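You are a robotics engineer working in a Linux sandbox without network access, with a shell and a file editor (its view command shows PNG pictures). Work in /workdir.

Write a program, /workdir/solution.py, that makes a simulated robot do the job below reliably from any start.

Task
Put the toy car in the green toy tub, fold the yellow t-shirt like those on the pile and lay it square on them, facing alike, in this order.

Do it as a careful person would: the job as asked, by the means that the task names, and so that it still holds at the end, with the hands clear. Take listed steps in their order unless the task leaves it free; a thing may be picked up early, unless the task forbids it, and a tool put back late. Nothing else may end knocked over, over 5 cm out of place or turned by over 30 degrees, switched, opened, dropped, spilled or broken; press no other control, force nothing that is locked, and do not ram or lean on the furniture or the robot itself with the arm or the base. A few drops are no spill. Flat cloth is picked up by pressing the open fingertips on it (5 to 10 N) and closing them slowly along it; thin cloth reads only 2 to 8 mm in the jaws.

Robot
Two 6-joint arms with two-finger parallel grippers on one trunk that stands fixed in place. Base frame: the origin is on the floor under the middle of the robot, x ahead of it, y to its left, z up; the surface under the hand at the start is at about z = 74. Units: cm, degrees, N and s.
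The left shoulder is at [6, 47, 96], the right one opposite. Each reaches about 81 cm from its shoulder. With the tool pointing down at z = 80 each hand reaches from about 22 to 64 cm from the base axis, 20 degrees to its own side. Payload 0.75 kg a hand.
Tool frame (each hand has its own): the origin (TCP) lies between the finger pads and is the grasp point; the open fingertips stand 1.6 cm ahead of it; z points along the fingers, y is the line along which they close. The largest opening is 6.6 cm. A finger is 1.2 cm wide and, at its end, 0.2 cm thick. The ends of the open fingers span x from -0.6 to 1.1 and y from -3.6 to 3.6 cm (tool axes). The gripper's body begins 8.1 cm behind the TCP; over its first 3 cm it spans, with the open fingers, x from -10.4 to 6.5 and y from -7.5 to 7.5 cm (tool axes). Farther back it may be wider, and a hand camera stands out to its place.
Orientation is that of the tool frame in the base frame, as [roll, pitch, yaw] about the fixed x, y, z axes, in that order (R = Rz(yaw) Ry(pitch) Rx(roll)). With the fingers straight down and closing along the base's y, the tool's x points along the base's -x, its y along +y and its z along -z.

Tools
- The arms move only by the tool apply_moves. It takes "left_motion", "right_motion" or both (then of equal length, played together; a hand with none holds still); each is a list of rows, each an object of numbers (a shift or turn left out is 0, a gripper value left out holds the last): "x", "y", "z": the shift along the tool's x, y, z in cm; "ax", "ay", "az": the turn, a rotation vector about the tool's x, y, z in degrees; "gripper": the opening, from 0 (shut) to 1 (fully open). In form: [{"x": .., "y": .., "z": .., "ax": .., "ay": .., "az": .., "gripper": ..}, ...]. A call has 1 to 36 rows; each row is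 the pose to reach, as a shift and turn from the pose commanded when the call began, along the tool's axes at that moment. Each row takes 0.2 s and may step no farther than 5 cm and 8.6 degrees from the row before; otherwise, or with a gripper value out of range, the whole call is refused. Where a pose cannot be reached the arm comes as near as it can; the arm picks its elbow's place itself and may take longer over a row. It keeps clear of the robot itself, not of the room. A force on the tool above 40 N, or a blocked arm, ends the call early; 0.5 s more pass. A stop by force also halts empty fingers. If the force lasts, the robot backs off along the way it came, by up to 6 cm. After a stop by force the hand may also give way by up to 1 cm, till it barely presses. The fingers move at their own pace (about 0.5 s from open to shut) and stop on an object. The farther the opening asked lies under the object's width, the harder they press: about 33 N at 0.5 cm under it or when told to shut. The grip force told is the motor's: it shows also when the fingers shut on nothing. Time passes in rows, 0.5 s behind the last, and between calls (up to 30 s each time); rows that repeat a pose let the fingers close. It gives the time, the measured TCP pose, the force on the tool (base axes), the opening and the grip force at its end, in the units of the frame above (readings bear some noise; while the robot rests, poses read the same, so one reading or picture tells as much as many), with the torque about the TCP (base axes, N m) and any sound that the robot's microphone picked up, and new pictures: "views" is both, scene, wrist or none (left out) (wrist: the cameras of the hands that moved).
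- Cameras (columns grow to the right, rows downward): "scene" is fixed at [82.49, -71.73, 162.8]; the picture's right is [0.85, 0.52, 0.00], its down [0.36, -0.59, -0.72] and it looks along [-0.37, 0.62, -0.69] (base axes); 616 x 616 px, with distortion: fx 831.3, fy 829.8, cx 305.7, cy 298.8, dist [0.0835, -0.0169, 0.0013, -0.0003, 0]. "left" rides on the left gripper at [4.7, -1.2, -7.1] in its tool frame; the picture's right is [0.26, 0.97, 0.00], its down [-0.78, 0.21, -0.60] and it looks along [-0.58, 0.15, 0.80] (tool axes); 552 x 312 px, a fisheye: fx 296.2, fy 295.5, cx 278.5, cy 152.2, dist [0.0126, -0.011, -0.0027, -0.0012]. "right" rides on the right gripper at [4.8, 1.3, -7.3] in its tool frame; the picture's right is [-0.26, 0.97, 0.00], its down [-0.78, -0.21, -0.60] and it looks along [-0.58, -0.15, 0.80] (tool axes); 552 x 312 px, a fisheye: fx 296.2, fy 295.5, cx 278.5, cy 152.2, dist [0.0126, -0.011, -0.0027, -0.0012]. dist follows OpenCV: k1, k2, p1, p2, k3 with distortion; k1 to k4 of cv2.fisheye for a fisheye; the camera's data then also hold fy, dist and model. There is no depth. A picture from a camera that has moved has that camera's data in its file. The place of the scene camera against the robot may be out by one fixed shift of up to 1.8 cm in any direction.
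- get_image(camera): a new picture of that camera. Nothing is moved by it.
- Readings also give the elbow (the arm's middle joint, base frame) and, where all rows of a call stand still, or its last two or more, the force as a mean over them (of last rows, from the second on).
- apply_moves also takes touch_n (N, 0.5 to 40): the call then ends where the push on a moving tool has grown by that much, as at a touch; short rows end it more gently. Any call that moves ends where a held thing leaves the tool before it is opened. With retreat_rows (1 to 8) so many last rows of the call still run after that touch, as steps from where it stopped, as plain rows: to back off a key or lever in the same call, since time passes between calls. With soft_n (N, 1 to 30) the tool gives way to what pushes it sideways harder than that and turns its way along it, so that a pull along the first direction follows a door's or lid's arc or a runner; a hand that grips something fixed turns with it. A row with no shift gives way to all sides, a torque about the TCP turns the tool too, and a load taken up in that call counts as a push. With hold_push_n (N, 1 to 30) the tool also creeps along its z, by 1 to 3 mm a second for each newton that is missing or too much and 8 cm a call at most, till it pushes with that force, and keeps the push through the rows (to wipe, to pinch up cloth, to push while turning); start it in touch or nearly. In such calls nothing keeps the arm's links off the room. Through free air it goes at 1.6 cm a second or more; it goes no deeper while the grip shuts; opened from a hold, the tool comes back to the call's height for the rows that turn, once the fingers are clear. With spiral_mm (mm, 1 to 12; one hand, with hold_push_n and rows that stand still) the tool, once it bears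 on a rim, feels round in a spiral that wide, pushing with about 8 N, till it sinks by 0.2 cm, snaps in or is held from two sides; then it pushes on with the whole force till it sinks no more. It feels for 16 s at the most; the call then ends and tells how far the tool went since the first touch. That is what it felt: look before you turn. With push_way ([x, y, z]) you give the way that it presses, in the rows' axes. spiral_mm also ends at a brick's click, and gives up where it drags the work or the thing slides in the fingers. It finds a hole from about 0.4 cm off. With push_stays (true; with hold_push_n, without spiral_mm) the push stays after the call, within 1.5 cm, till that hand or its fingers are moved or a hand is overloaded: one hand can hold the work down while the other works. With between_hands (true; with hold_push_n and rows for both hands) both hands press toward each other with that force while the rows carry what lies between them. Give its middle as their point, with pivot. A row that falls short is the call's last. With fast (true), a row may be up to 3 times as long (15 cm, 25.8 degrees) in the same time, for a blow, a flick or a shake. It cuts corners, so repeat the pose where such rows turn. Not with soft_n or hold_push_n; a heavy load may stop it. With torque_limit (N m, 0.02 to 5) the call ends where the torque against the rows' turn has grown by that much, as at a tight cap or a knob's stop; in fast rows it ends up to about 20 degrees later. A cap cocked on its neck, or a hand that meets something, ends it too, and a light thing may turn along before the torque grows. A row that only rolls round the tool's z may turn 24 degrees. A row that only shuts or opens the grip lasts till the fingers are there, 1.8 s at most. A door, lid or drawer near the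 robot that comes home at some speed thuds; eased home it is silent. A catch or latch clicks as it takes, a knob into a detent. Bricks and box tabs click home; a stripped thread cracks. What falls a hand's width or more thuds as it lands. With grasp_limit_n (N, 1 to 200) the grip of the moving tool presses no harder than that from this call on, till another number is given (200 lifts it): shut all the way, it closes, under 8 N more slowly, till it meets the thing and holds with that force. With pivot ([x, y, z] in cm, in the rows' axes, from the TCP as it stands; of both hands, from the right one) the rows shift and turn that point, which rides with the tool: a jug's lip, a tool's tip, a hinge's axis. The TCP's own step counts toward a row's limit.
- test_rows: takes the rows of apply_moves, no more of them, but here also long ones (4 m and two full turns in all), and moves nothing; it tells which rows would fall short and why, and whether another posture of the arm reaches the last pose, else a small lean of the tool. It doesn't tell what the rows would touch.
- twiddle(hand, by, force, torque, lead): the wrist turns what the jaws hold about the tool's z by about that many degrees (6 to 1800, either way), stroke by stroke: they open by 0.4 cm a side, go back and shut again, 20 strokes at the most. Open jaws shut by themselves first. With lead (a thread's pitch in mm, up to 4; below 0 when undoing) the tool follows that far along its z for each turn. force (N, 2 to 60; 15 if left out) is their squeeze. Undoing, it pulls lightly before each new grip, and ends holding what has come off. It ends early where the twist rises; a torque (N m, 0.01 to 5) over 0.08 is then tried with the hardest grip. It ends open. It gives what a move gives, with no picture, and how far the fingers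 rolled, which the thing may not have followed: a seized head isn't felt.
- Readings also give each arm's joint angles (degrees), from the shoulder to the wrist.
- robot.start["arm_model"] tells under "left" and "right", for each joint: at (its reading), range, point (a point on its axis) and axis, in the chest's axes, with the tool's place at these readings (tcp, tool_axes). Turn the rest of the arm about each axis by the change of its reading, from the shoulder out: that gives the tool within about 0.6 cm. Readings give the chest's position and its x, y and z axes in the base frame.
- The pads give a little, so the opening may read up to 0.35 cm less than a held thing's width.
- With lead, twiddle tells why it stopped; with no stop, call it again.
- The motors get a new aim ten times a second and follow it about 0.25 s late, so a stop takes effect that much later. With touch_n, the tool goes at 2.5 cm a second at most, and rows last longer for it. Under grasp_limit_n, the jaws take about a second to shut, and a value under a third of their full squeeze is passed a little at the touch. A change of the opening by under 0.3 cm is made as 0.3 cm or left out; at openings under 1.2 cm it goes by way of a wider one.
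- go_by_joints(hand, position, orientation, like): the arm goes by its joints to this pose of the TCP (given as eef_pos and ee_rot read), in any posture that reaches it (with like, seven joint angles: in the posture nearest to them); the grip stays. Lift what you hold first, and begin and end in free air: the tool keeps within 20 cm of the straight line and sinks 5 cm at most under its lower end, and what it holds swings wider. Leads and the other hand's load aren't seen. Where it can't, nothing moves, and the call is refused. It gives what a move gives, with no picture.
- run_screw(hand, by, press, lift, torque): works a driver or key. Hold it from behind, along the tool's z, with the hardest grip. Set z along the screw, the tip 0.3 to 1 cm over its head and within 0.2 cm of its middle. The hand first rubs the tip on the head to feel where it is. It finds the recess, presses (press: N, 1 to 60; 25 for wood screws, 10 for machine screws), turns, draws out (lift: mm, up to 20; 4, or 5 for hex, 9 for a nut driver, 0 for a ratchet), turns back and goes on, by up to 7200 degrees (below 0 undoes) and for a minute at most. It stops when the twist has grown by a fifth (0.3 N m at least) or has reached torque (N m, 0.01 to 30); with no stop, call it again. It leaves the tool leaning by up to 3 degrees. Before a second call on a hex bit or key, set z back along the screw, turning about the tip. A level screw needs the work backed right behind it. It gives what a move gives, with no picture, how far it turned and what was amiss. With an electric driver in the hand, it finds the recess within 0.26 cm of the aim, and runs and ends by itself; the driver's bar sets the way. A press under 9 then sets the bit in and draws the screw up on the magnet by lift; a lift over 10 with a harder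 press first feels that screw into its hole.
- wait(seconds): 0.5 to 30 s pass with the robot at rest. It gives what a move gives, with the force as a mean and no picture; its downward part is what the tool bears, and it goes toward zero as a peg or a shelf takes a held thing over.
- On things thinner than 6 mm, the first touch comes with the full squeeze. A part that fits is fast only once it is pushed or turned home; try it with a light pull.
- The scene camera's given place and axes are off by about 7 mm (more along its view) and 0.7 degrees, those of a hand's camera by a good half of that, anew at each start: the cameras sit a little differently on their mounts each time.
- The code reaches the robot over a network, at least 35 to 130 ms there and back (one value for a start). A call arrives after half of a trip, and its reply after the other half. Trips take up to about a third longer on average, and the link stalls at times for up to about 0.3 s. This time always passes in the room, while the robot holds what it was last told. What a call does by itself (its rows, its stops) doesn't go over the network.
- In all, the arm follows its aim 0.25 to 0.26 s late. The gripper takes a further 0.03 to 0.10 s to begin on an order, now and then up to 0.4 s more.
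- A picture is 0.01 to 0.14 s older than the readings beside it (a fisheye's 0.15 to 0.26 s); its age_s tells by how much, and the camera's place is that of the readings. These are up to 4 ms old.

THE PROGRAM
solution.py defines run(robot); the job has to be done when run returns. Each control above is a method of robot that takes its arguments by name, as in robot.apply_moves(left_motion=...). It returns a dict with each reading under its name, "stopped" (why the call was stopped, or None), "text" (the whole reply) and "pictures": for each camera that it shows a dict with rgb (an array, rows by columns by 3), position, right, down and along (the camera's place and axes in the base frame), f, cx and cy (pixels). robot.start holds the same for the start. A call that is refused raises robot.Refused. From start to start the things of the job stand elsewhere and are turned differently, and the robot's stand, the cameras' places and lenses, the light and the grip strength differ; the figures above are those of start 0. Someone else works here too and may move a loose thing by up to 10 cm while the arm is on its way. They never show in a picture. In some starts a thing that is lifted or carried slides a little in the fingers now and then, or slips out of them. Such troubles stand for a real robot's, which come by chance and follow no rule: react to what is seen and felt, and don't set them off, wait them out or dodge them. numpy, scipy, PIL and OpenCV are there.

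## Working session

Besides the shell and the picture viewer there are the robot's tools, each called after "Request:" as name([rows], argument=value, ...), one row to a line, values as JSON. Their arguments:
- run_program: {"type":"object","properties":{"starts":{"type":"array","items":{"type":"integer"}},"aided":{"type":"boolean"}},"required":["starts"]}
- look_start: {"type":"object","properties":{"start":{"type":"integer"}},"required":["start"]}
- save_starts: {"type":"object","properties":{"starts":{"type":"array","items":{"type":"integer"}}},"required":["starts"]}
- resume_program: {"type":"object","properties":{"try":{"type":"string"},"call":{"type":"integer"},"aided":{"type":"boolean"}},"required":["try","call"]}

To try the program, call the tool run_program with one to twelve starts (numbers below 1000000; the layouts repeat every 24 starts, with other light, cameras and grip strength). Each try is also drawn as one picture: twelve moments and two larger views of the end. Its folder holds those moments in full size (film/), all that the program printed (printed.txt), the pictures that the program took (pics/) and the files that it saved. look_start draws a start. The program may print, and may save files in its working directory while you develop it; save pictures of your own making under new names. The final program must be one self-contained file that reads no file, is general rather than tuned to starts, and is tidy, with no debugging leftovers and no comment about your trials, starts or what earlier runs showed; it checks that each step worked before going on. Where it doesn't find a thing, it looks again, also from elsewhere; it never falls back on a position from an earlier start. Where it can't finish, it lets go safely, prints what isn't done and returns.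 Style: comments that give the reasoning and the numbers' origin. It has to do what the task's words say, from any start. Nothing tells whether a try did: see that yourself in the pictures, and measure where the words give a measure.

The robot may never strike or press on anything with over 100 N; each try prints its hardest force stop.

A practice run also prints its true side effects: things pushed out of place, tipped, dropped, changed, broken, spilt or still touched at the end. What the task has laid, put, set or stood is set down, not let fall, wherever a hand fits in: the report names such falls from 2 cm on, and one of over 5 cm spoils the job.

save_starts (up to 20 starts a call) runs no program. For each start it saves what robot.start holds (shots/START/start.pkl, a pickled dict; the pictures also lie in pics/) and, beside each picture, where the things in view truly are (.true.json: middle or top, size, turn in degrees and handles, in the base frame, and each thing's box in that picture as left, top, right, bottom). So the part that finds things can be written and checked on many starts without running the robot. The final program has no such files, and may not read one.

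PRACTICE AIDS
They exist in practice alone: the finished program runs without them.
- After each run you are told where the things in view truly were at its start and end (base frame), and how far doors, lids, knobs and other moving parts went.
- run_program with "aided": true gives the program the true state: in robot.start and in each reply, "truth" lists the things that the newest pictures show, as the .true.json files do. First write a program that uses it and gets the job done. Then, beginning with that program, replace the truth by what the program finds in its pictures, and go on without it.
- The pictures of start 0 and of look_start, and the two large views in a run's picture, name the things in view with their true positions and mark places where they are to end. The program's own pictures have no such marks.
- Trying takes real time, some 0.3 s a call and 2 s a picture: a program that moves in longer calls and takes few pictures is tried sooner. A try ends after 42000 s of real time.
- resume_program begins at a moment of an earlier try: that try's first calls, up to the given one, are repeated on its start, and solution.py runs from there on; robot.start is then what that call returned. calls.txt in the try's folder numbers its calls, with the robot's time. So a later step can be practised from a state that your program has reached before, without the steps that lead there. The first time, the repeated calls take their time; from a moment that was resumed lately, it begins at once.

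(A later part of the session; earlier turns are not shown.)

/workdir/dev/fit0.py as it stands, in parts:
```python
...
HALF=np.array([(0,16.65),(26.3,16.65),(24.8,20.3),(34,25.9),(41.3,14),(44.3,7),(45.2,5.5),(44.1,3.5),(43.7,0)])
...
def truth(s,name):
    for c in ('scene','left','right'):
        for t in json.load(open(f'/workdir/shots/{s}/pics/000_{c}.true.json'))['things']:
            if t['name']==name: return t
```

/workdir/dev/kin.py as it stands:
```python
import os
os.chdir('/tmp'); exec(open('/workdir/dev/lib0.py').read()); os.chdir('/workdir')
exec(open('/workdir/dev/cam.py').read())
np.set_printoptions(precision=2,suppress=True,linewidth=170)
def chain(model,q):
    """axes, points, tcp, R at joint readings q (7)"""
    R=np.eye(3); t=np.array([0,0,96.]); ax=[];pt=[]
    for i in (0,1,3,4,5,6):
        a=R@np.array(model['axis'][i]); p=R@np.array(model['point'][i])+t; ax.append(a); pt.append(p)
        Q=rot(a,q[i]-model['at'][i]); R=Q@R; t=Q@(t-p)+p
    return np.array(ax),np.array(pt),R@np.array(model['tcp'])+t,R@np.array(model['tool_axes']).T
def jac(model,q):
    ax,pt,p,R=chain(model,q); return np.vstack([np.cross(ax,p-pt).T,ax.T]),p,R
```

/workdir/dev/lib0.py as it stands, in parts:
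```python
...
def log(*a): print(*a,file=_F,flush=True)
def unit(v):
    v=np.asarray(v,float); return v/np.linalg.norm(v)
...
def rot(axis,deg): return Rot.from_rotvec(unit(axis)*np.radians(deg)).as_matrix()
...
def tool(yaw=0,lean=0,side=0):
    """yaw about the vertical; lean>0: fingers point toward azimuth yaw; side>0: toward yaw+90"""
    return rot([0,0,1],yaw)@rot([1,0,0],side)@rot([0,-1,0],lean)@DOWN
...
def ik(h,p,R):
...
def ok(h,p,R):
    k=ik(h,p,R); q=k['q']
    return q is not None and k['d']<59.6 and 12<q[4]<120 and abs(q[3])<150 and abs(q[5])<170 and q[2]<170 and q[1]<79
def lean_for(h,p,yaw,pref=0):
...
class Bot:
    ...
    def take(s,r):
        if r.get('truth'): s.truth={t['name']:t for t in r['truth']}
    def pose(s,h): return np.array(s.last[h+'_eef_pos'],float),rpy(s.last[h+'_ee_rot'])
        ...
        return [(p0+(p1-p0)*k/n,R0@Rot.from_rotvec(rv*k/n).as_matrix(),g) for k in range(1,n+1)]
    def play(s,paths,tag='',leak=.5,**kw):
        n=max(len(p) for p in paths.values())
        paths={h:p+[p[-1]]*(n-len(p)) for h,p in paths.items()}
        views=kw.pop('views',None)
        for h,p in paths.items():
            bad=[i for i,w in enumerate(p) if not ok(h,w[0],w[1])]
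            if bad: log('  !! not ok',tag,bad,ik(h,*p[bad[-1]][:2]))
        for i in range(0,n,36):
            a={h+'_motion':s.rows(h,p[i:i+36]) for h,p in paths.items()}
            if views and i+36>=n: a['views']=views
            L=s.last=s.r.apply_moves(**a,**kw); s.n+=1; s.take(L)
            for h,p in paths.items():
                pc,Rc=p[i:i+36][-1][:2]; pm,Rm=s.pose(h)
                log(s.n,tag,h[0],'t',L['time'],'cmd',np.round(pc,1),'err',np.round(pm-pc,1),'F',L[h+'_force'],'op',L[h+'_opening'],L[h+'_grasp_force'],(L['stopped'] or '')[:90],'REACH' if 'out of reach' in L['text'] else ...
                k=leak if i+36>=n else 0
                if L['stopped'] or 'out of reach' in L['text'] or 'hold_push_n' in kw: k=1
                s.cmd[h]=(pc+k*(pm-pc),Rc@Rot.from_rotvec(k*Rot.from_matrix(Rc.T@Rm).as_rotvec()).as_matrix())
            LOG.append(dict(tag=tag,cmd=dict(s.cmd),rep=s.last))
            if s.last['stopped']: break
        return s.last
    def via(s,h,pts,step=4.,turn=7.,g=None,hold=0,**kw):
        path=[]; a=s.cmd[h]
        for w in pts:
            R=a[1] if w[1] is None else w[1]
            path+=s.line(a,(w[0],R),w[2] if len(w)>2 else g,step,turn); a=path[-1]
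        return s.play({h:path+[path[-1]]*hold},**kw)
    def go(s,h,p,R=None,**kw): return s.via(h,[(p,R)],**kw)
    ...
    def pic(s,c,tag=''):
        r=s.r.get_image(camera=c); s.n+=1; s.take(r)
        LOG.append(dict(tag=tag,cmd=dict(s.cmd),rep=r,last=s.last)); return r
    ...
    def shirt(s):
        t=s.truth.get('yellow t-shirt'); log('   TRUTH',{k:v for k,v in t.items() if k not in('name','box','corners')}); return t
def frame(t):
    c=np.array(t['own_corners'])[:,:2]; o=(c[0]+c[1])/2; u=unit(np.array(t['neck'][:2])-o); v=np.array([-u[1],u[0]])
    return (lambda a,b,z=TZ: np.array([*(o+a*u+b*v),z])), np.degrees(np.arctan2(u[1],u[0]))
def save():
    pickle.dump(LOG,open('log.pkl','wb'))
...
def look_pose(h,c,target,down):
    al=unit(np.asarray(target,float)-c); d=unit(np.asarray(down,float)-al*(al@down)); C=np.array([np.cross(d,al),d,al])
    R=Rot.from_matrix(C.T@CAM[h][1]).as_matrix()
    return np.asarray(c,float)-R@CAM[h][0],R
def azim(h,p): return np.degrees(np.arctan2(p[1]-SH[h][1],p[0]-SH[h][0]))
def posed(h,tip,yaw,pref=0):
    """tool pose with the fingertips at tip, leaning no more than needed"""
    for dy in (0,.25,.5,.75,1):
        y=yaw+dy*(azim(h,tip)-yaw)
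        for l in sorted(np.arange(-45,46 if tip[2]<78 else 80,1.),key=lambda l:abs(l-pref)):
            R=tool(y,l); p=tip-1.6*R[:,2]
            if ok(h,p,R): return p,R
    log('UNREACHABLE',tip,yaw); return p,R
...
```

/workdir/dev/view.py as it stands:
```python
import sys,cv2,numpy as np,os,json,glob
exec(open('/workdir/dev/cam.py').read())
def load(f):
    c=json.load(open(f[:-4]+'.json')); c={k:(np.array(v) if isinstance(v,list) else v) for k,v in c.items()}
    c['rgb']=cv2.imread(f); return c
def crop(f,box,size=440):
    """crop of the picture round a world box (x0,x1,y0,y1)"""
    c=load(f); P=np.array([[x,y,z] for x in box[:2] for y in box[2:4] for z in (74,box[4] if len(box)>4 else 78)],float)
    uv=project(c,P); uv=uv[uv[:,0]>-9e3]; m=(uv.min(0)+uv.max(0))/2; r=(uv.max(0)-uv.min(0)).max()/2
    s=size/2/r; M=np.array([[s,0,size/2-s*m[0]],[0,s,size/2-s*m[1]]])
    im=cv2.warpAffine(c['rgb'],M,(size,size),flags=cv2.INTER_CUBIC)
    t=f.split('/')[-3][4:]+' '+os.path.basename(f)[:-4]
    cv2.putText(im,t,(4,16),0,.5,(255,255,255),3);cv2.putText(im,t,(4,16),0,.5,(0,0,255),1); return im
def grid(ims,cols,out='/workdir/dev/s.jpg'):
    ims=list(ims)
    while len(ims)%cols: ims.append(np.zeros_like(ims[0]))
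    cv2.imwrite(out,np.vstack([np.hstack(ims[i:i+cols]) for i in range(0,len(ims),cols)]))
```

```bash
cd /workdir
python3 - <<'E'
s=open('dev/lib0.py').read()
s=s.replace("tag='',leak=.5,","tag='',leak=0,")
s=s.replace("if r.get('truth'): s.truth={t['name']:t for t in r['truth']}","if r.get('truth'): s.truth={**(s.truth or {}),**{t['name']:t for t in r['truth']}}")
s=s.replace("""                if L['stopped'] or 'out of reach' in L['text'] or 'hold_push_n' in kw: k=1
""","""                if L['stopped'] or 'out of reach' in L['text']: k=1
                elif 'hold_push_n' in kw: pc=np.array([pc[0],pc[1],pm[2]-.8])
""")
s=s.replace("k['d']<59.6","k['d']<DMAX").replace("def ik(","DMAX=59.\ndef ik(")
s=s[:s.index('def posed')]
s+='''
def posed(h,tip,yaw,side=0,dmax=58.):
    """tool pose with the fingertips at tip, leaning outward no more than needed"""
    az=np.radians(azim(h,tip)); R0=tool(yaw,0,side)
    for l in sorted(np.arange(-45,80,1.),key=abs):
        R=rot([np.sin(az),-np.cos(az),0],l)@R0; p=tip-1.6*R[:,2]
        if ok(h,p,R) and ik(h,p,R)['d']<dmax: return p,R
    log('UNREACHABLE',tip,yaw); return tip+[0,0,1.6],R0
def level(h,tip,yaw,dmax=58.):
    """as posed, with both fingertips at one height"""
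    az=azim(h,tip); dy=(az-yaw+90)%180-90
    for k in (0,.25,.5,.75,1):
        for l in sorted(np.arange(-45,46,1.),key=abs):
            R=tool(yaw+k*dy,l); p=tip-1.6*R[:,2]
            if ok(h,p,R) and ik(h,p,R)['d']<dmax+k: return p,R
    log('UNREACHABLE level',tip,yaw); return posed(h,tip,yaw)
def pinch2(b,h,inner,yaw,sg,w=3.,F=7,z=TZ+.4,views=None,side=0):
    """inner fingertip stays at `inner`; the other starts w further along sg*(yaw+90)"""
    out=sg*tool(yaw)[:,1]; tip=np.array([inner[0],inner[1],z])+out*w/2
    p,R=level(h,tip,yaw); g=w/6.6
    b.via(h,[posed(h,tip+[0,0,5],yaw),(p+[0,0,.5],R)],g=g,tag='above',hold=1)
    c=b.cmd[h]; e=p-b.pose(h)[0]; e[2]=0
    way=[float(v) for v in c[1].T@[0,0,-1]]; o=sg*R[:,1]
    ws=[x for x in np.arange(w-.5,.9,-.5) for _ in (0,1)]+[0]*4
    b.play({h:[(c[0]+e,c[1],g)]*6+[(c[0]+e-o*(w-x)/2,c[1],float(x/6.6)) for x in ws]},hold_push_n=F,push_way=way,tag='pinch',views=views)
    p=tipof(b,h); unload(b,h); return p
def unload(b,h,dz=3.):
    p,R=b.cmd[h]; q=p+[0,0,dz]
    if ik(h,q,R)['d']>58.5: q,R=posed(h,q+1.6*R[:,2],0); R=b.cmd[h][1] if 0 else R
    b.go(h,p+[0,0,dz],b.cmd[h][1],step=1,tag='lift'); p,R=b.cmd[h]
    b.cmd[h]=(np.array([p[0],p[1],b.pose(h)[0][2]+.5]),R)
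def tipof(b,h):
    p,R=b.pose(h); return p+1.6*R[:,2]
def snap(b,tag='',cams=('scene','left')):
    for c in cams: b.pic(c,tag)
    return b.shirt()
'''
s=s.replace("    if ik(h,q,R)['d']>58.5: q,R=posed(h,q+1.6*R[:,2],0); R=b.cmd[h][1] if 0 else R\n","")
open('dev/lib0.py','w').write(s)
E
cat > dev/e5.py <<'E'
H='right'
def mk(o,ang):
    u=np.array([np.cos(ang),np.sin(ang)]); v=np.array([-u[1],u[0]])
    return (lambda a,bb,z=TZ: np.array([*(o+a*u+bb*v),z])),np.degrees(ang)
def away(b): b.go(H,[33,-50,100],tool(0),tag='away')
def release(b,w,sgl):
    """open; the leading finger (tool y side sgl) moves, the trailing one stays"""
    c=b.cmd[H]; d=sgl*c[1][:,1]*[1,1,0]
    b.play({H:[(c[0]+d*w/2*k,c[1],float(k*w/6.6)) for k in (.5,1,1)]},tag='open')
def fold_side(b,S,yaw,sg,f,w,roll,da,margin=.6,hk=.7,bf=9.2):
    lo,hi=np.array([24.9,20.5]),np.array([34.3,26.4]); n=np.array([-.53,.85])
    G=lo+f*(hi-lo)-(w+margin)*n
    y0=yaw+sg*32
    p=pinch2(b,H,S(G[0],sg*G[1]),y0,sg,w,views='wrist')
    q=S(G[0]+da,sg*(2*bf-G[1]),TZ+2); L=np.linalg.norm(q-p)/2
    y1=yaw-sg*32
    W=[posed(H,p+(q-p)*t+UP*hk*L*min(1,np.sin(np.pi*t)*1.15),y0+(y1-y0)*t,sg*roll*min(1,1.3*t)) for t in np.linspace(0,1,13)[2:]]
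    b.via(H,W,step=2,tag='arc'); snap(b)
    release(b,w+1,-sg)
    d=unit((q-p)*[1,1,0])
    b.via(H,[posed(H,q+d*3+UP*2,y1,sg*roll),posed(H,q+d*4+UP*8,y1,sg*roll/2)],tag='up')
    away(b); return snap(b)
def half_frame(t):
    c=np.array(t['own_corners'])[:,:2]; ang=np.arctan2(*(np.array(t['neck'][:2])-c[1])[::-1])+np.arctan2(16.65,43.4)
    return mk(c[1]-16.65*np.array([-np.sin(ang),np.cos(ang)]),ang)
def strip_frame(t):
    c=np.array(t['corners'])[:,:2]; nk=np.array(t['neck'][:2]); o=c[np.argsort(-np.linalg.norm(c-nk,axis=1))[:2]].mean(0)
    return mk(o,np.arctan2(*(nk-o)[::-1]))
def drag(b,S,yaw,d):
    p,R=level(H,S(23,-6.5,TZ+1.2),yaw+90)
    b.via(H,[(p+[0,0,5],R),(p,R)],g=1,tag='above')
    way=[float(v) for v in R.T@[0,0,-1]]; v=S(0,-1)-S(0,0)
    b.play({H:[(p,R,1.)]*8+[(p+v*x,R,1.) for x in np.arange(.8,d,.8)]},hold_push_n=4,push_way=way,tag='drag')
    unload(b,H,5); away(b); return snap(b)
def fold_hem(b,S,yaw,w,roll,pull):
    a=w+.6
    p=pinch2(b,H,S(a,0),yaw+90,1,w,views='wrist')
    W=[posed(H,S(a-pull*k,0,TZ+3+3*k),yaw+90) for k in (.5,1)]
    b.via(H,W,step=1.5,tag='pull'); t=snap(b)
    top=np.linalg.norm(np.array(t['neck'][:2])-S(0,0)[:2])+1.5
    p=S(a-pull,0,TZ+6); q=S(top-1.5-a,0,TZ+3); L=np.linalg.norm(q-p)/2
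    W=[posed(H,p+(q-p)*t+UP*.6*L*min(1,np.sin(np.pi*t)*1.15),yaw+90,roll*min(1,1.3*t)) for t in np.linspace(0,1,13)[1:]]
    b.via(H,W[:6],step=2,tag='arc'); snap(b)
    b.via(H,W[6:],step=2,tag='arc'); snap(b)
    release(b,w+1,-1); d=S(1,0)-S(0,0)
    b.via(H,[posed(H,q+d*3+UP*2,yaw+90,roll),posed(H,q+d*4+UP*8,yaw+90,roll/2)],tag='up')
    away(b); return snap(b)
def carry(b,S,yaw,w,margin):
    pile=b.truth['folded blue t-shirt']; P,py=mk(np.array(pile['centre'][:2]),np.radians(pile['yaw']+90)); top=78.2
    p=pinch2(b,H,S(w+margin,0),yaw+90,1,w,z=TZ+2,views='both')
    u=S(1,0)-S(0,0)
    b.via(H,[posed(H,p+u*3+UP*8,yaw+90),posed(H,p+u*12+UP*20,yaw+90),posed(H,p+u*14+UP*28,yaw+90)],step=2,tag='hang'); snap(b)
    a=p+u*14+UP*28; c=P(15,0,top+25)
    b.via(H,[posed(H,a+(c-a)*t,yaw+90+(py-90-yaw-90)*t) for t in np.linspace(0,1,9)[1:]],step=2,turn=6,tag='turn'); snap(b)
    pts=[(15,19.5),(9,19),(3,16.5),(-3,12),(-7.5,7),(-10.5,2.5)]
    W=[posed(H,P(x,0,top+z),py-90,10) for x,z in pts]
    b.via(H,W[:3],step=1.5,tag='lay'); snap(b)
    b.via(H,W[3:],step=1.5,tag='lay'); snap(b)
    release(b,w+1,-1)
    b.via(H,[posed(H,P(-14,0,top+4),py-90),posed(H,P(-14,0,top+12),py-90)],tag='up')
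    b.go(H,*posed(H,P(-4,0,top+21),py,0),g=1,tag='look'); 
    b.go(H,P(-3,0,top+22),tool(py,-20),views='both'); b.shirt()
    b.go(H,P(-6,22,top+8),tool(py-90,15),views='both')
VAR={(22.9,-3.1):(.85,2.,35,3),(36.5,7.2):(.85,2.,0,3),(29.4,6.4):(.6,2.,35,3),(36.4,13.4):(.85,1.5,35,3),(41.1,-6.3):(.85,3.,45,3),(34.1,5.4):(.7,2.5,45,4)}
def run(robot):
    b=Bot(robot); t=b.shirt(); S,yaw=frame(t)
    f,w,roll,da=VAR[tuple(b.truth['toy car']['centre'][:2])]
    try:
        b.via('left',[([36,12,108],tool(-80,30)),look_pose('left',[41,-1,115],S(21,-5),S(-1,0)-S(0,0))],tag='obs')
        b.go(H,[38,-55,100],tool(0,-15),views='wrist')
        t=fold_side(b,S,yaw,-1,f,w,roll,da)
        t=drag(b,*half_frame(t),8)
        t=fold_side(b,*half_frame(t),1,f,w,roll,da)
        S,yaw=strip_frame(t)
        t=fold_hem(b,S,yaw,max(w,2),25,6)
        c=np.array(t['corners'])[:,:2]; nk=np.array(t['neck'][:2]); o=c[np.argsort(c[:,0])[:2]].mean(0)
        carry(b,*mk(o,np.radians(yaw)),3,1.)
    finally: save()
E
cat dev/lib0.py dev/e5.py > solution.py
```

```text
(no output)
```

Request:
run_program(starts=[3,16,8,13,11,2], aided=true)

```text
start 3: the program ran to its end; ended at 122 s after 67 calls; force stops 0; side effects: none; picture: runs/008_start3/film.png
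truly, at the start (base frame, cm): toy car middle [22.9, -3.1, 76.2], turned -28.0 degrees; toy tub top [43.2, 8.4, 74.4], turned -88.0 degrees; yellow t-shirt middle [48.1, -23.9, 74.2], its own corners (two of the hem, then the upper outer ends) [[27.2, -43.3, 74.2], [23.1, -10.2, 74.2], [56.4, 2.5, 74.3], [62.6, -47.6, 74.3]], the middle of its top edge [68.2, -21.5, 74.2], 100% lying open; green toy tub middle [43.2, 8.4, 76.2], turned -88.0 degrees; folded blue t-shirt middle [44.7, -66.3, 77.1], turned -72.0 degrees; folded red t-shirt middle [45.7, -65.2, 75.0], turned -75.0 degrees
truly, at the end (base frame, cm): toy car middle [22.9, -3.1, 76.2], turned -28.0 degrees; toy tub top [43.2, 8.4, 74.4], turned -88.0 degrees; yellow t-shirt middle [49.2, -28.7, 74.2], its own corners (two of the hem, then the upper outer ends) [[26.8, -46.2, 74.2], [25.2, -13.5, 74.2], [59.5, -3.4, 74.2], [61.9, -53.0, 74.4]], the middle of its top edge [69.4, -27.7, 74.2], 100% lying open; folded blue t-shirt middle [44.7, -66.3, 77.1], turned -72.0 degrees; folded red t-shirt middle [45.7, -65.2, 75.0], turned -75.0 degrees; green toy tub middle [43.2, 8.4, 76.2], turned -88.0 degrees

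start 16: the program ran to its end; ended at 121 s after 67 calls; force stops 0; side effects: none; picture: runs/008_start16/film.png
truly, at the start (base frame, cm): toy car middle [36.5, 7.2, 76.2], turned 20.0 degrees; toy tub top [56.4, 10.5, 74.4], turned -89.0 degrees; yellow t-shirt middle [48.1, -28.9, 74.2], its own corners (two of the hem, then the upper outer ends) [[27.2, -48.3, 74.2], [23.1, -15.2, 74.2], [56.4, -2.5, 74.3], [62.6, -52.6, 74.3]], the middle of its top edge [68.2, -26.5, 74.2], 100% lying open; folded blue t-shirt middle [41.4, -64.3, 77.1], turned -95.0 degrees; folded red t-shirt middle [42.4, -64.5, 75.0], turned -98.0 degrees; green toy tub middle [56.4, 10.5, 76.2], turned -89.0 degrees
truly, at the end (base frame, cm): toy car middle [36.5, 7.2, 76.2], turned 20.0 degrees; toy tub top [56.4, 10.5, 74.4], turned -89.0 degrees; yellow t-shirt middle [52.3, -58.8, 78.0], its own corners (two of the hem, then the upper outer ends) [[47.0, -63.5, 79.2], [47.3, -57.1, 79.6], [56.2, -51.2, 75.1], [65.6, -67.2, 74.1]], the middle of its top edge [59.8, -49.4, 74.2], 31% lying open; folded blue t-shirt middle [41.4, -64.3, 77.1], turned -95.0 degrees; folded red t-shirt middle [42.4, -64.5, 75.0], turned -98.0 degrees; green toy tub middle [56.4, 10.5, 76.2], turned -89.0 degrees

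start 8: the program ran to its end; ended at 127 s after 67 calls; force stops 0; side effects: none; picture: runs/008_start8/film.png
truly, at the start (base frame, cm): toy car middle [29.4, 6.4, 76.2], turned -46.0 degrees; toy tub top [48.9, 13.0, 74.4], turned -103.0 degrees; yellow t-shirt middle [48.1, -23.9, 74.2], its own corners (two of the hem, then the upper outer ends) [[27.2, -43.3, 74.2], [23.1, -10.2, 74.2], [56.4, 2.5, 74.3], [62.6, -47.5, 74.3]], the middle of its top edge [68.2, -21.4, 74.2], 100% lying open; green toy tub middle [48.9, 13.0, 76.2], turned -103.0 degrees
truly, at the end (base frame, cm): toy car middle [29.4, 6.4, 76.2], turned -46.0 degrees; toy tub top [48.9, 13.0, 74.4], turned -103.0 degrees; yellow t-shirt middle [47.8, -58.1, 78.1], its own corners (two of the hem, then the upper outer ends) [[41.6, -59.5, 79.0], [41.1, -55.7, 80.0], [53.3, -51.9, 76.7], [54.1, -69.0, 74.1]], the middle of its top edge [59.3, -52.2, 74.2], 33% lying open; folded blue t-shirt middle [37.1, -62.3, 77.1], turned -90.0 degrees; folded red t-shirt middle [38.1, -62.0, 75.0], turned -92.0 degrees; green toy tub middle [48.9, 13.0, 76.2], turned -103.0 degrees

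start 13: the program ran to its end; ended at 121 s after 67 calls; force stops 0; side effects: none; picture: runs/008_start13/film.png
truly, at the start (base frame, cm): toy car middle [36.4, 13.4, 76.2], turned 7.0 degrees; toy tub top [49.7, 11.8, 74.4], turned -99.0 degrees; yellow t-shirt middle [48.1, -23.9, 74.2], its own corners (two of the hem, then the upper outer ends) [[27.2, -43.3, 74.2], [23.1, -10.2, 74.2], [56.4, 2.5, 74.3], [62.6, -47.5, 74.3]], the middle of its top edge [68.2, -21.4, 74.2], 100% lying open; green toy tub middle [49.7, 11.8, 76.2], turned -99.0 degrees
truly, at the end (base frame, cm): toy car middle [36.4, 13.4, 76.2], turned 7.0 degrees; toy tub top [49.7, 11.8, 74.4], turned -99.0 degrees; yellow t-shirt middle [50.3, -50.4, 76.8], its own corners (two of the hem, then the upper outer ends) [[43.0, -58.4, 78.3], [46.2, -57.8, 78.5], [44.4, -36.0, 74.2], [56.9, -58.2, 74.1]], the middle of its top edge [60.0, -39.9, 74.4], 42% lying open; folded blue t-shirt middle [41.8, -63.9, 77.1], turned -75.0 degrees; folded red t-shirt middle [42.8, -62.7, 75.0], turned -78.0 degrees; green toy tub middle [49.7, 11.8, 76.2], turned -99.0 degrees

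start 11: the program ran to its end; ended at 123 s after 67 calls; force stops 0; side effects: none; picture: runs/008_start11/film.png
truly, at the start (base frame, cm): toy car middle [41.1, -6.3, 76.2], turned 83.0 degrees; toy tub top [55.3, 9.3, 74.4], turned -56.0 degrees; yellow t-shirt middle [47.3, -30.1, 74.2], its own corners (two of the hem, then the upper outer ends) [[26.1, -49.2, 74.2], [22.5, -16.0, 74.2], [56.1, -3.8, 74.3], [61.4, -54.0, 74.3]], the middle of its top edge [67.5, -28.0, 74.2], 100% lying open; green toy tub middle [55.3, 9.3, 76.2], turned -56.0 degrees
truly, at the end (base frame, cm): toy car middle [41.1, -6.3, 76.2], turned 83.0 degrees; toy tub top [55.3, 9.3, 74.4], turned -56.0 degrees; yellow t-shirt middle [55.4, -66.3, 77.9], its own corners (two of the hem, then the upper outer ends) [[57.9, -62.3, 75.0], [40.3, -69.5, 79.8], [63.1, -75.3, 74.1], [67.1, -61.1, 75.5]], the middle of its top edge [66.9, -56.8, 74.7], 30% lying open; folded blue t-shirt middle [48.4, -73.4, 77.1], turned -63.0 degrees; folded red t-shirt middle [49.1, -73.0, 75.0], turned -65.0 degrees; green toy tub middle [55.3, 9.3, 76.2], turned -56.0 degrees

start 2: the program ran to its end; ended at 130 s after 68 calls; force stops 0; side effects: none; picture: runs/008_start2/film.png
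truly, at the start (base frame, cm): toy car middle [34.1, 5.4, 76.2], turned 75.0 degrees; toy tub top [47.3, 14.6, 74.4], turned -100.0 degrees; yellow t-shirt middle [49.2, -24.7, 74.2], its own corners (two of the hem, then the upper outer ends) [[28.9, -44.7, 74.2], [23.8, -11.8, 74.2], [56.7, 2.0, 74.3], [64.5, -47.9, 74.3]], the middle of its top edge [69.2, -21.6, 74.2], 100% lying open; green toy tub middle [47.3, 14.6, 76.2], turned -100.0 degrees
truly, at the end (base frame, cm): toy car middle [34.1, 5.4, 76.2], turned 75.0 degrees; toy tub top [47.3, 14.6, 74.4], turned -100.0 degrees; yellow t-shirt middle [48.3, -63.8, 77.8], its own corners (two of the hem, then the upper outer ends) [[41.3, -64.2, 78.3], [41.2, -65.4, 80.3], [48.9, -53.7, 74.4], [59.5, -66.1, 75.1]], the middle of its top edge [60.7, -60.2, 74.2], 32% lying open; folded blue t-shirt middle [37.0, -67.7, 77.1], turned -96.0 degrees; folded red t-shirt middle [38.0, -68.0, 75.0], turned -99.0 degrees; green toy tub middle [47.3, 14.6, 76.2], turned -100.0 degrees
```

```bash
cd /workdir; for s in 3 16 8 13 11 2; do echo == $s; grep -E "pinch|lift|!!|UNRE|REACH|stopped" runs/008_start$s/log.txt | grep -v lift | cut -c1-130; done; cat >> dev/view.py <<'E'
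def cut(f,x0=95,x1=445,scale=.62,y0=0,y1=312):
    im=cv2.imread(f)[y0:y1,x0:x1]; im=cv2.resize(im,None,fx=scale,fy=scale,interpolation=cv2.INTER_AREA if scale<1 else cv2.INTER_CUBIC)
    t=f.split('/')[-3][9:]+' '+os.path.basename(f)[:3]
    cv2.putText(im,t,(2,12),0,.4,(255,255,255),3);cv2.putText(im,t,(2,12),0,.4,(0,0,255),1); return im
def files(run,cam): return sorted(glob.glob(f'/workdir/runs/{run}/pics/*_{cam}.png'))[1:]
E
python3 - <<'E'
exec(open('dev/view.py').read())
ims=[]
for s in (3,16,8,13,11,2):
    F=files(f'008_start{s}','left')
    ims+=[cut(F[i],140,440,.85) for i in (1,2,4,5,6,7,8)]
grid(ims,7)
E
```

```text
== 3
4 pinch r t 14.6 cmd [ 61.9 -45.7  76.5] err [ 0.3 -0.6 -0.7] F [-14.3, -3.3, 9.2] op 0.0 21.0  
21 pinch r t 48.0 cmd [59.6 -5.9 76.3] err [0.2 1.  0.2] F [-2.6, -0.1, 10.5] op 0.0 25.5  
23 arc r t 51.0 cmd [ 63.7 -34.6  77.3] err [-3.6 25.2  3.5] F [1.6, 1.0, -1.2] op 0.0 25.5 stopped in row 4 (right hand): the hel
32 pinch r t 65.7 cmd [ 28.7 -29.9  76.5] err [ 0.3  0.3 -0.8] F [-7.1, -3.3, 13.9] op 0.0 0.0  
  !! not ok open [1, 2] {'d': np.float64(59.12037736813557), 'q': array([ 15.13480439,  75.99495425,  36.44918331,   7.50145254,
49 pinch r t 91.1 cmd [ 29.2 -29.9  78.1] err [ 0.4  0.3 -2.4] F [-4.2, -1.7, 10.7] op 0.0 1.3  
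== 16
4 pinch r t 14.3 cmd [ 61.7 -50.8  76.5] err [ 0.4 -0.7 -0.8] F [-13.3, -0.6, 10.2] op 0.0 24.0  
21 pinch r t 46.8 cmd [58.3 -9.2 76.4] err [ 0.3  0.9 -0.3] F [1.6, 1.8, 10.4] op 0.13 32.1  
32 pinch r t 66.0 cmd [ 32.5 -34.   76.5] err [ 0.1  0.3 -0.8] F [-5.7, -2.3, 8.1] op 0.0 1.5  
  !! not ok open [1, 2] {'d': np.float64(59.29429437121455), 'q': array([ 14.22799671,  76.47087619,  34.89699411,   4.5723775 ,
49 pinch r t 90.8 cmd [ 33.9 -33.6  78.1] err [-0.1  0.2 -2.4] F [-7.8, -1.3, 9.7] op 0.22 6.3  
== 8
4 pinch r t 15.1 cmd [ 59.6 -44.7  76.5] err [ 0.2 -0.1 -0.7] F [-12.1, -1.6, 10.6] op 0.0 12.2  
21 pinch r t 49.6 cmd [55.7 -7.3 76.4] err [ 0.   0.9 -0.4] F [-7.3, -4.9, 9.4] op 0.28 24.0  
32 pinch r t 69.6 cmd [ 31.9 -31.7  76.5] err [-0.   0.4 -0.7] F [-6.3, -2.3, 9.6] op 0.0 1.1  
  !! not ok open [1, 2] {'d': np.float64(59.10823427393503), 'q': array([ 16.84550926,  75.8645528 ,  36.5540644 ,   5.60158402,
49 pinch r t 96.2 cmd [ 33.3 -31.1  78.1] err [-0.1  0.2 -2.2] F [-4.9, -1.3, 7.1] op 0.24 4.9  
== 13
4 pinch r t 14.2 cmd [ 62.1 -46.2  76.5] err [ 0.1 -0.3 -0.7] F [-16.2, -1.8, 10.5] op 0.0 7.3  
21 pinch r t 46.5 cmd [57.4 -4.6 76.3] err [0.2 0.4 0. ] F [-13.1, -9.5, 10.8] op 0.0 0.4  
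32 pinch r t 65.8 cmd [ 28.5 -31.1  76.5] err [-0.1  0.1 -0.6] F [-6.3, -1.6, 5.7] op 0.09 0.8  
  !! not ok open [1, 2] {'d': np.float64(59.336597369725126), 'q': array([ 15.72022626,  76.8236982 ,  34.50405626,   6.44376327,
49 pinch r t 91.2 cmd [ 29.9 -30.9  78.1] err [-0.5  0.  -2.2] F [-6.4, -1.7, 10.0] op 0.16 18.2  
== 11
4 pinch r t 15.4 cmd [ 61.5 -51.4  76.5] err [ 0.3 -0.5 -0.7] F [-14.0, -0.1, 10.1] op 0.33 32.7  
21 pinch r t 49.3 cmd [56.4 -7.7 76.4] err [ 0.   1.3 -0.4] F [0.2, 2.4, 8.5] op 0.0 4.2  
32 pinch r t 69.6 cmd [ 32.  -32.   76.5] err [ 0.1  0.5 -0.6] F [-6.9, -0.6, 9.0] op 0.23 29.0  
  !! not ok open [1, 2] {'d': np.float64(59.67065109110656), 'q': array([ 15.08359461,  77.89824219,  31.1346775 ,   5.64874594,
49 pinch r t 93.3 cmd [ 49.6 -26.1  78.1] err [ 0.2  0.5 -1.9] F [-10.4, -3.1, 10.5] op 0.31 20.2  
== 2
4 pinch r t 15.1 cmd [ 62.5 -44.9  76.5] err [ 0.5 -0.7 -0.6] F [-15.0, -1.9, 10.3] op 0.24 11.2  
  !! not ok open [0, 1, 2] {'d': np.float64(58.028039669686486), 'q': array([ 42.43356743,  79.64585597,  44.61237106, -55.0837900
21 pinch r t 50.4 cmd [55.1 -1.9 76.3] err [ 0.1  0.8 -0.7] F [-13.3, -9.4, 10.0] op 0.0 5.0  
32 pinch r t 71.1 cmd [ 33.5 -26.7  76.5] err [ 0.2  0.  -0.7] F [-7.0, -3.5, 12.8] op 0.0 22.3  
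  !! not ok open [1, 2] {'d': np.float64(59.457221869986896), 'q': array([ 19.74839975,  77.88194871,  33.34590385,   7.88441981,
49 pinch r t 97.2 cmd [ 34.4 -26.7  78.1] err [ 0.  -0.  -2.3] F [-8.5, -3.7, 9.3] op 0.16 33.1  
```

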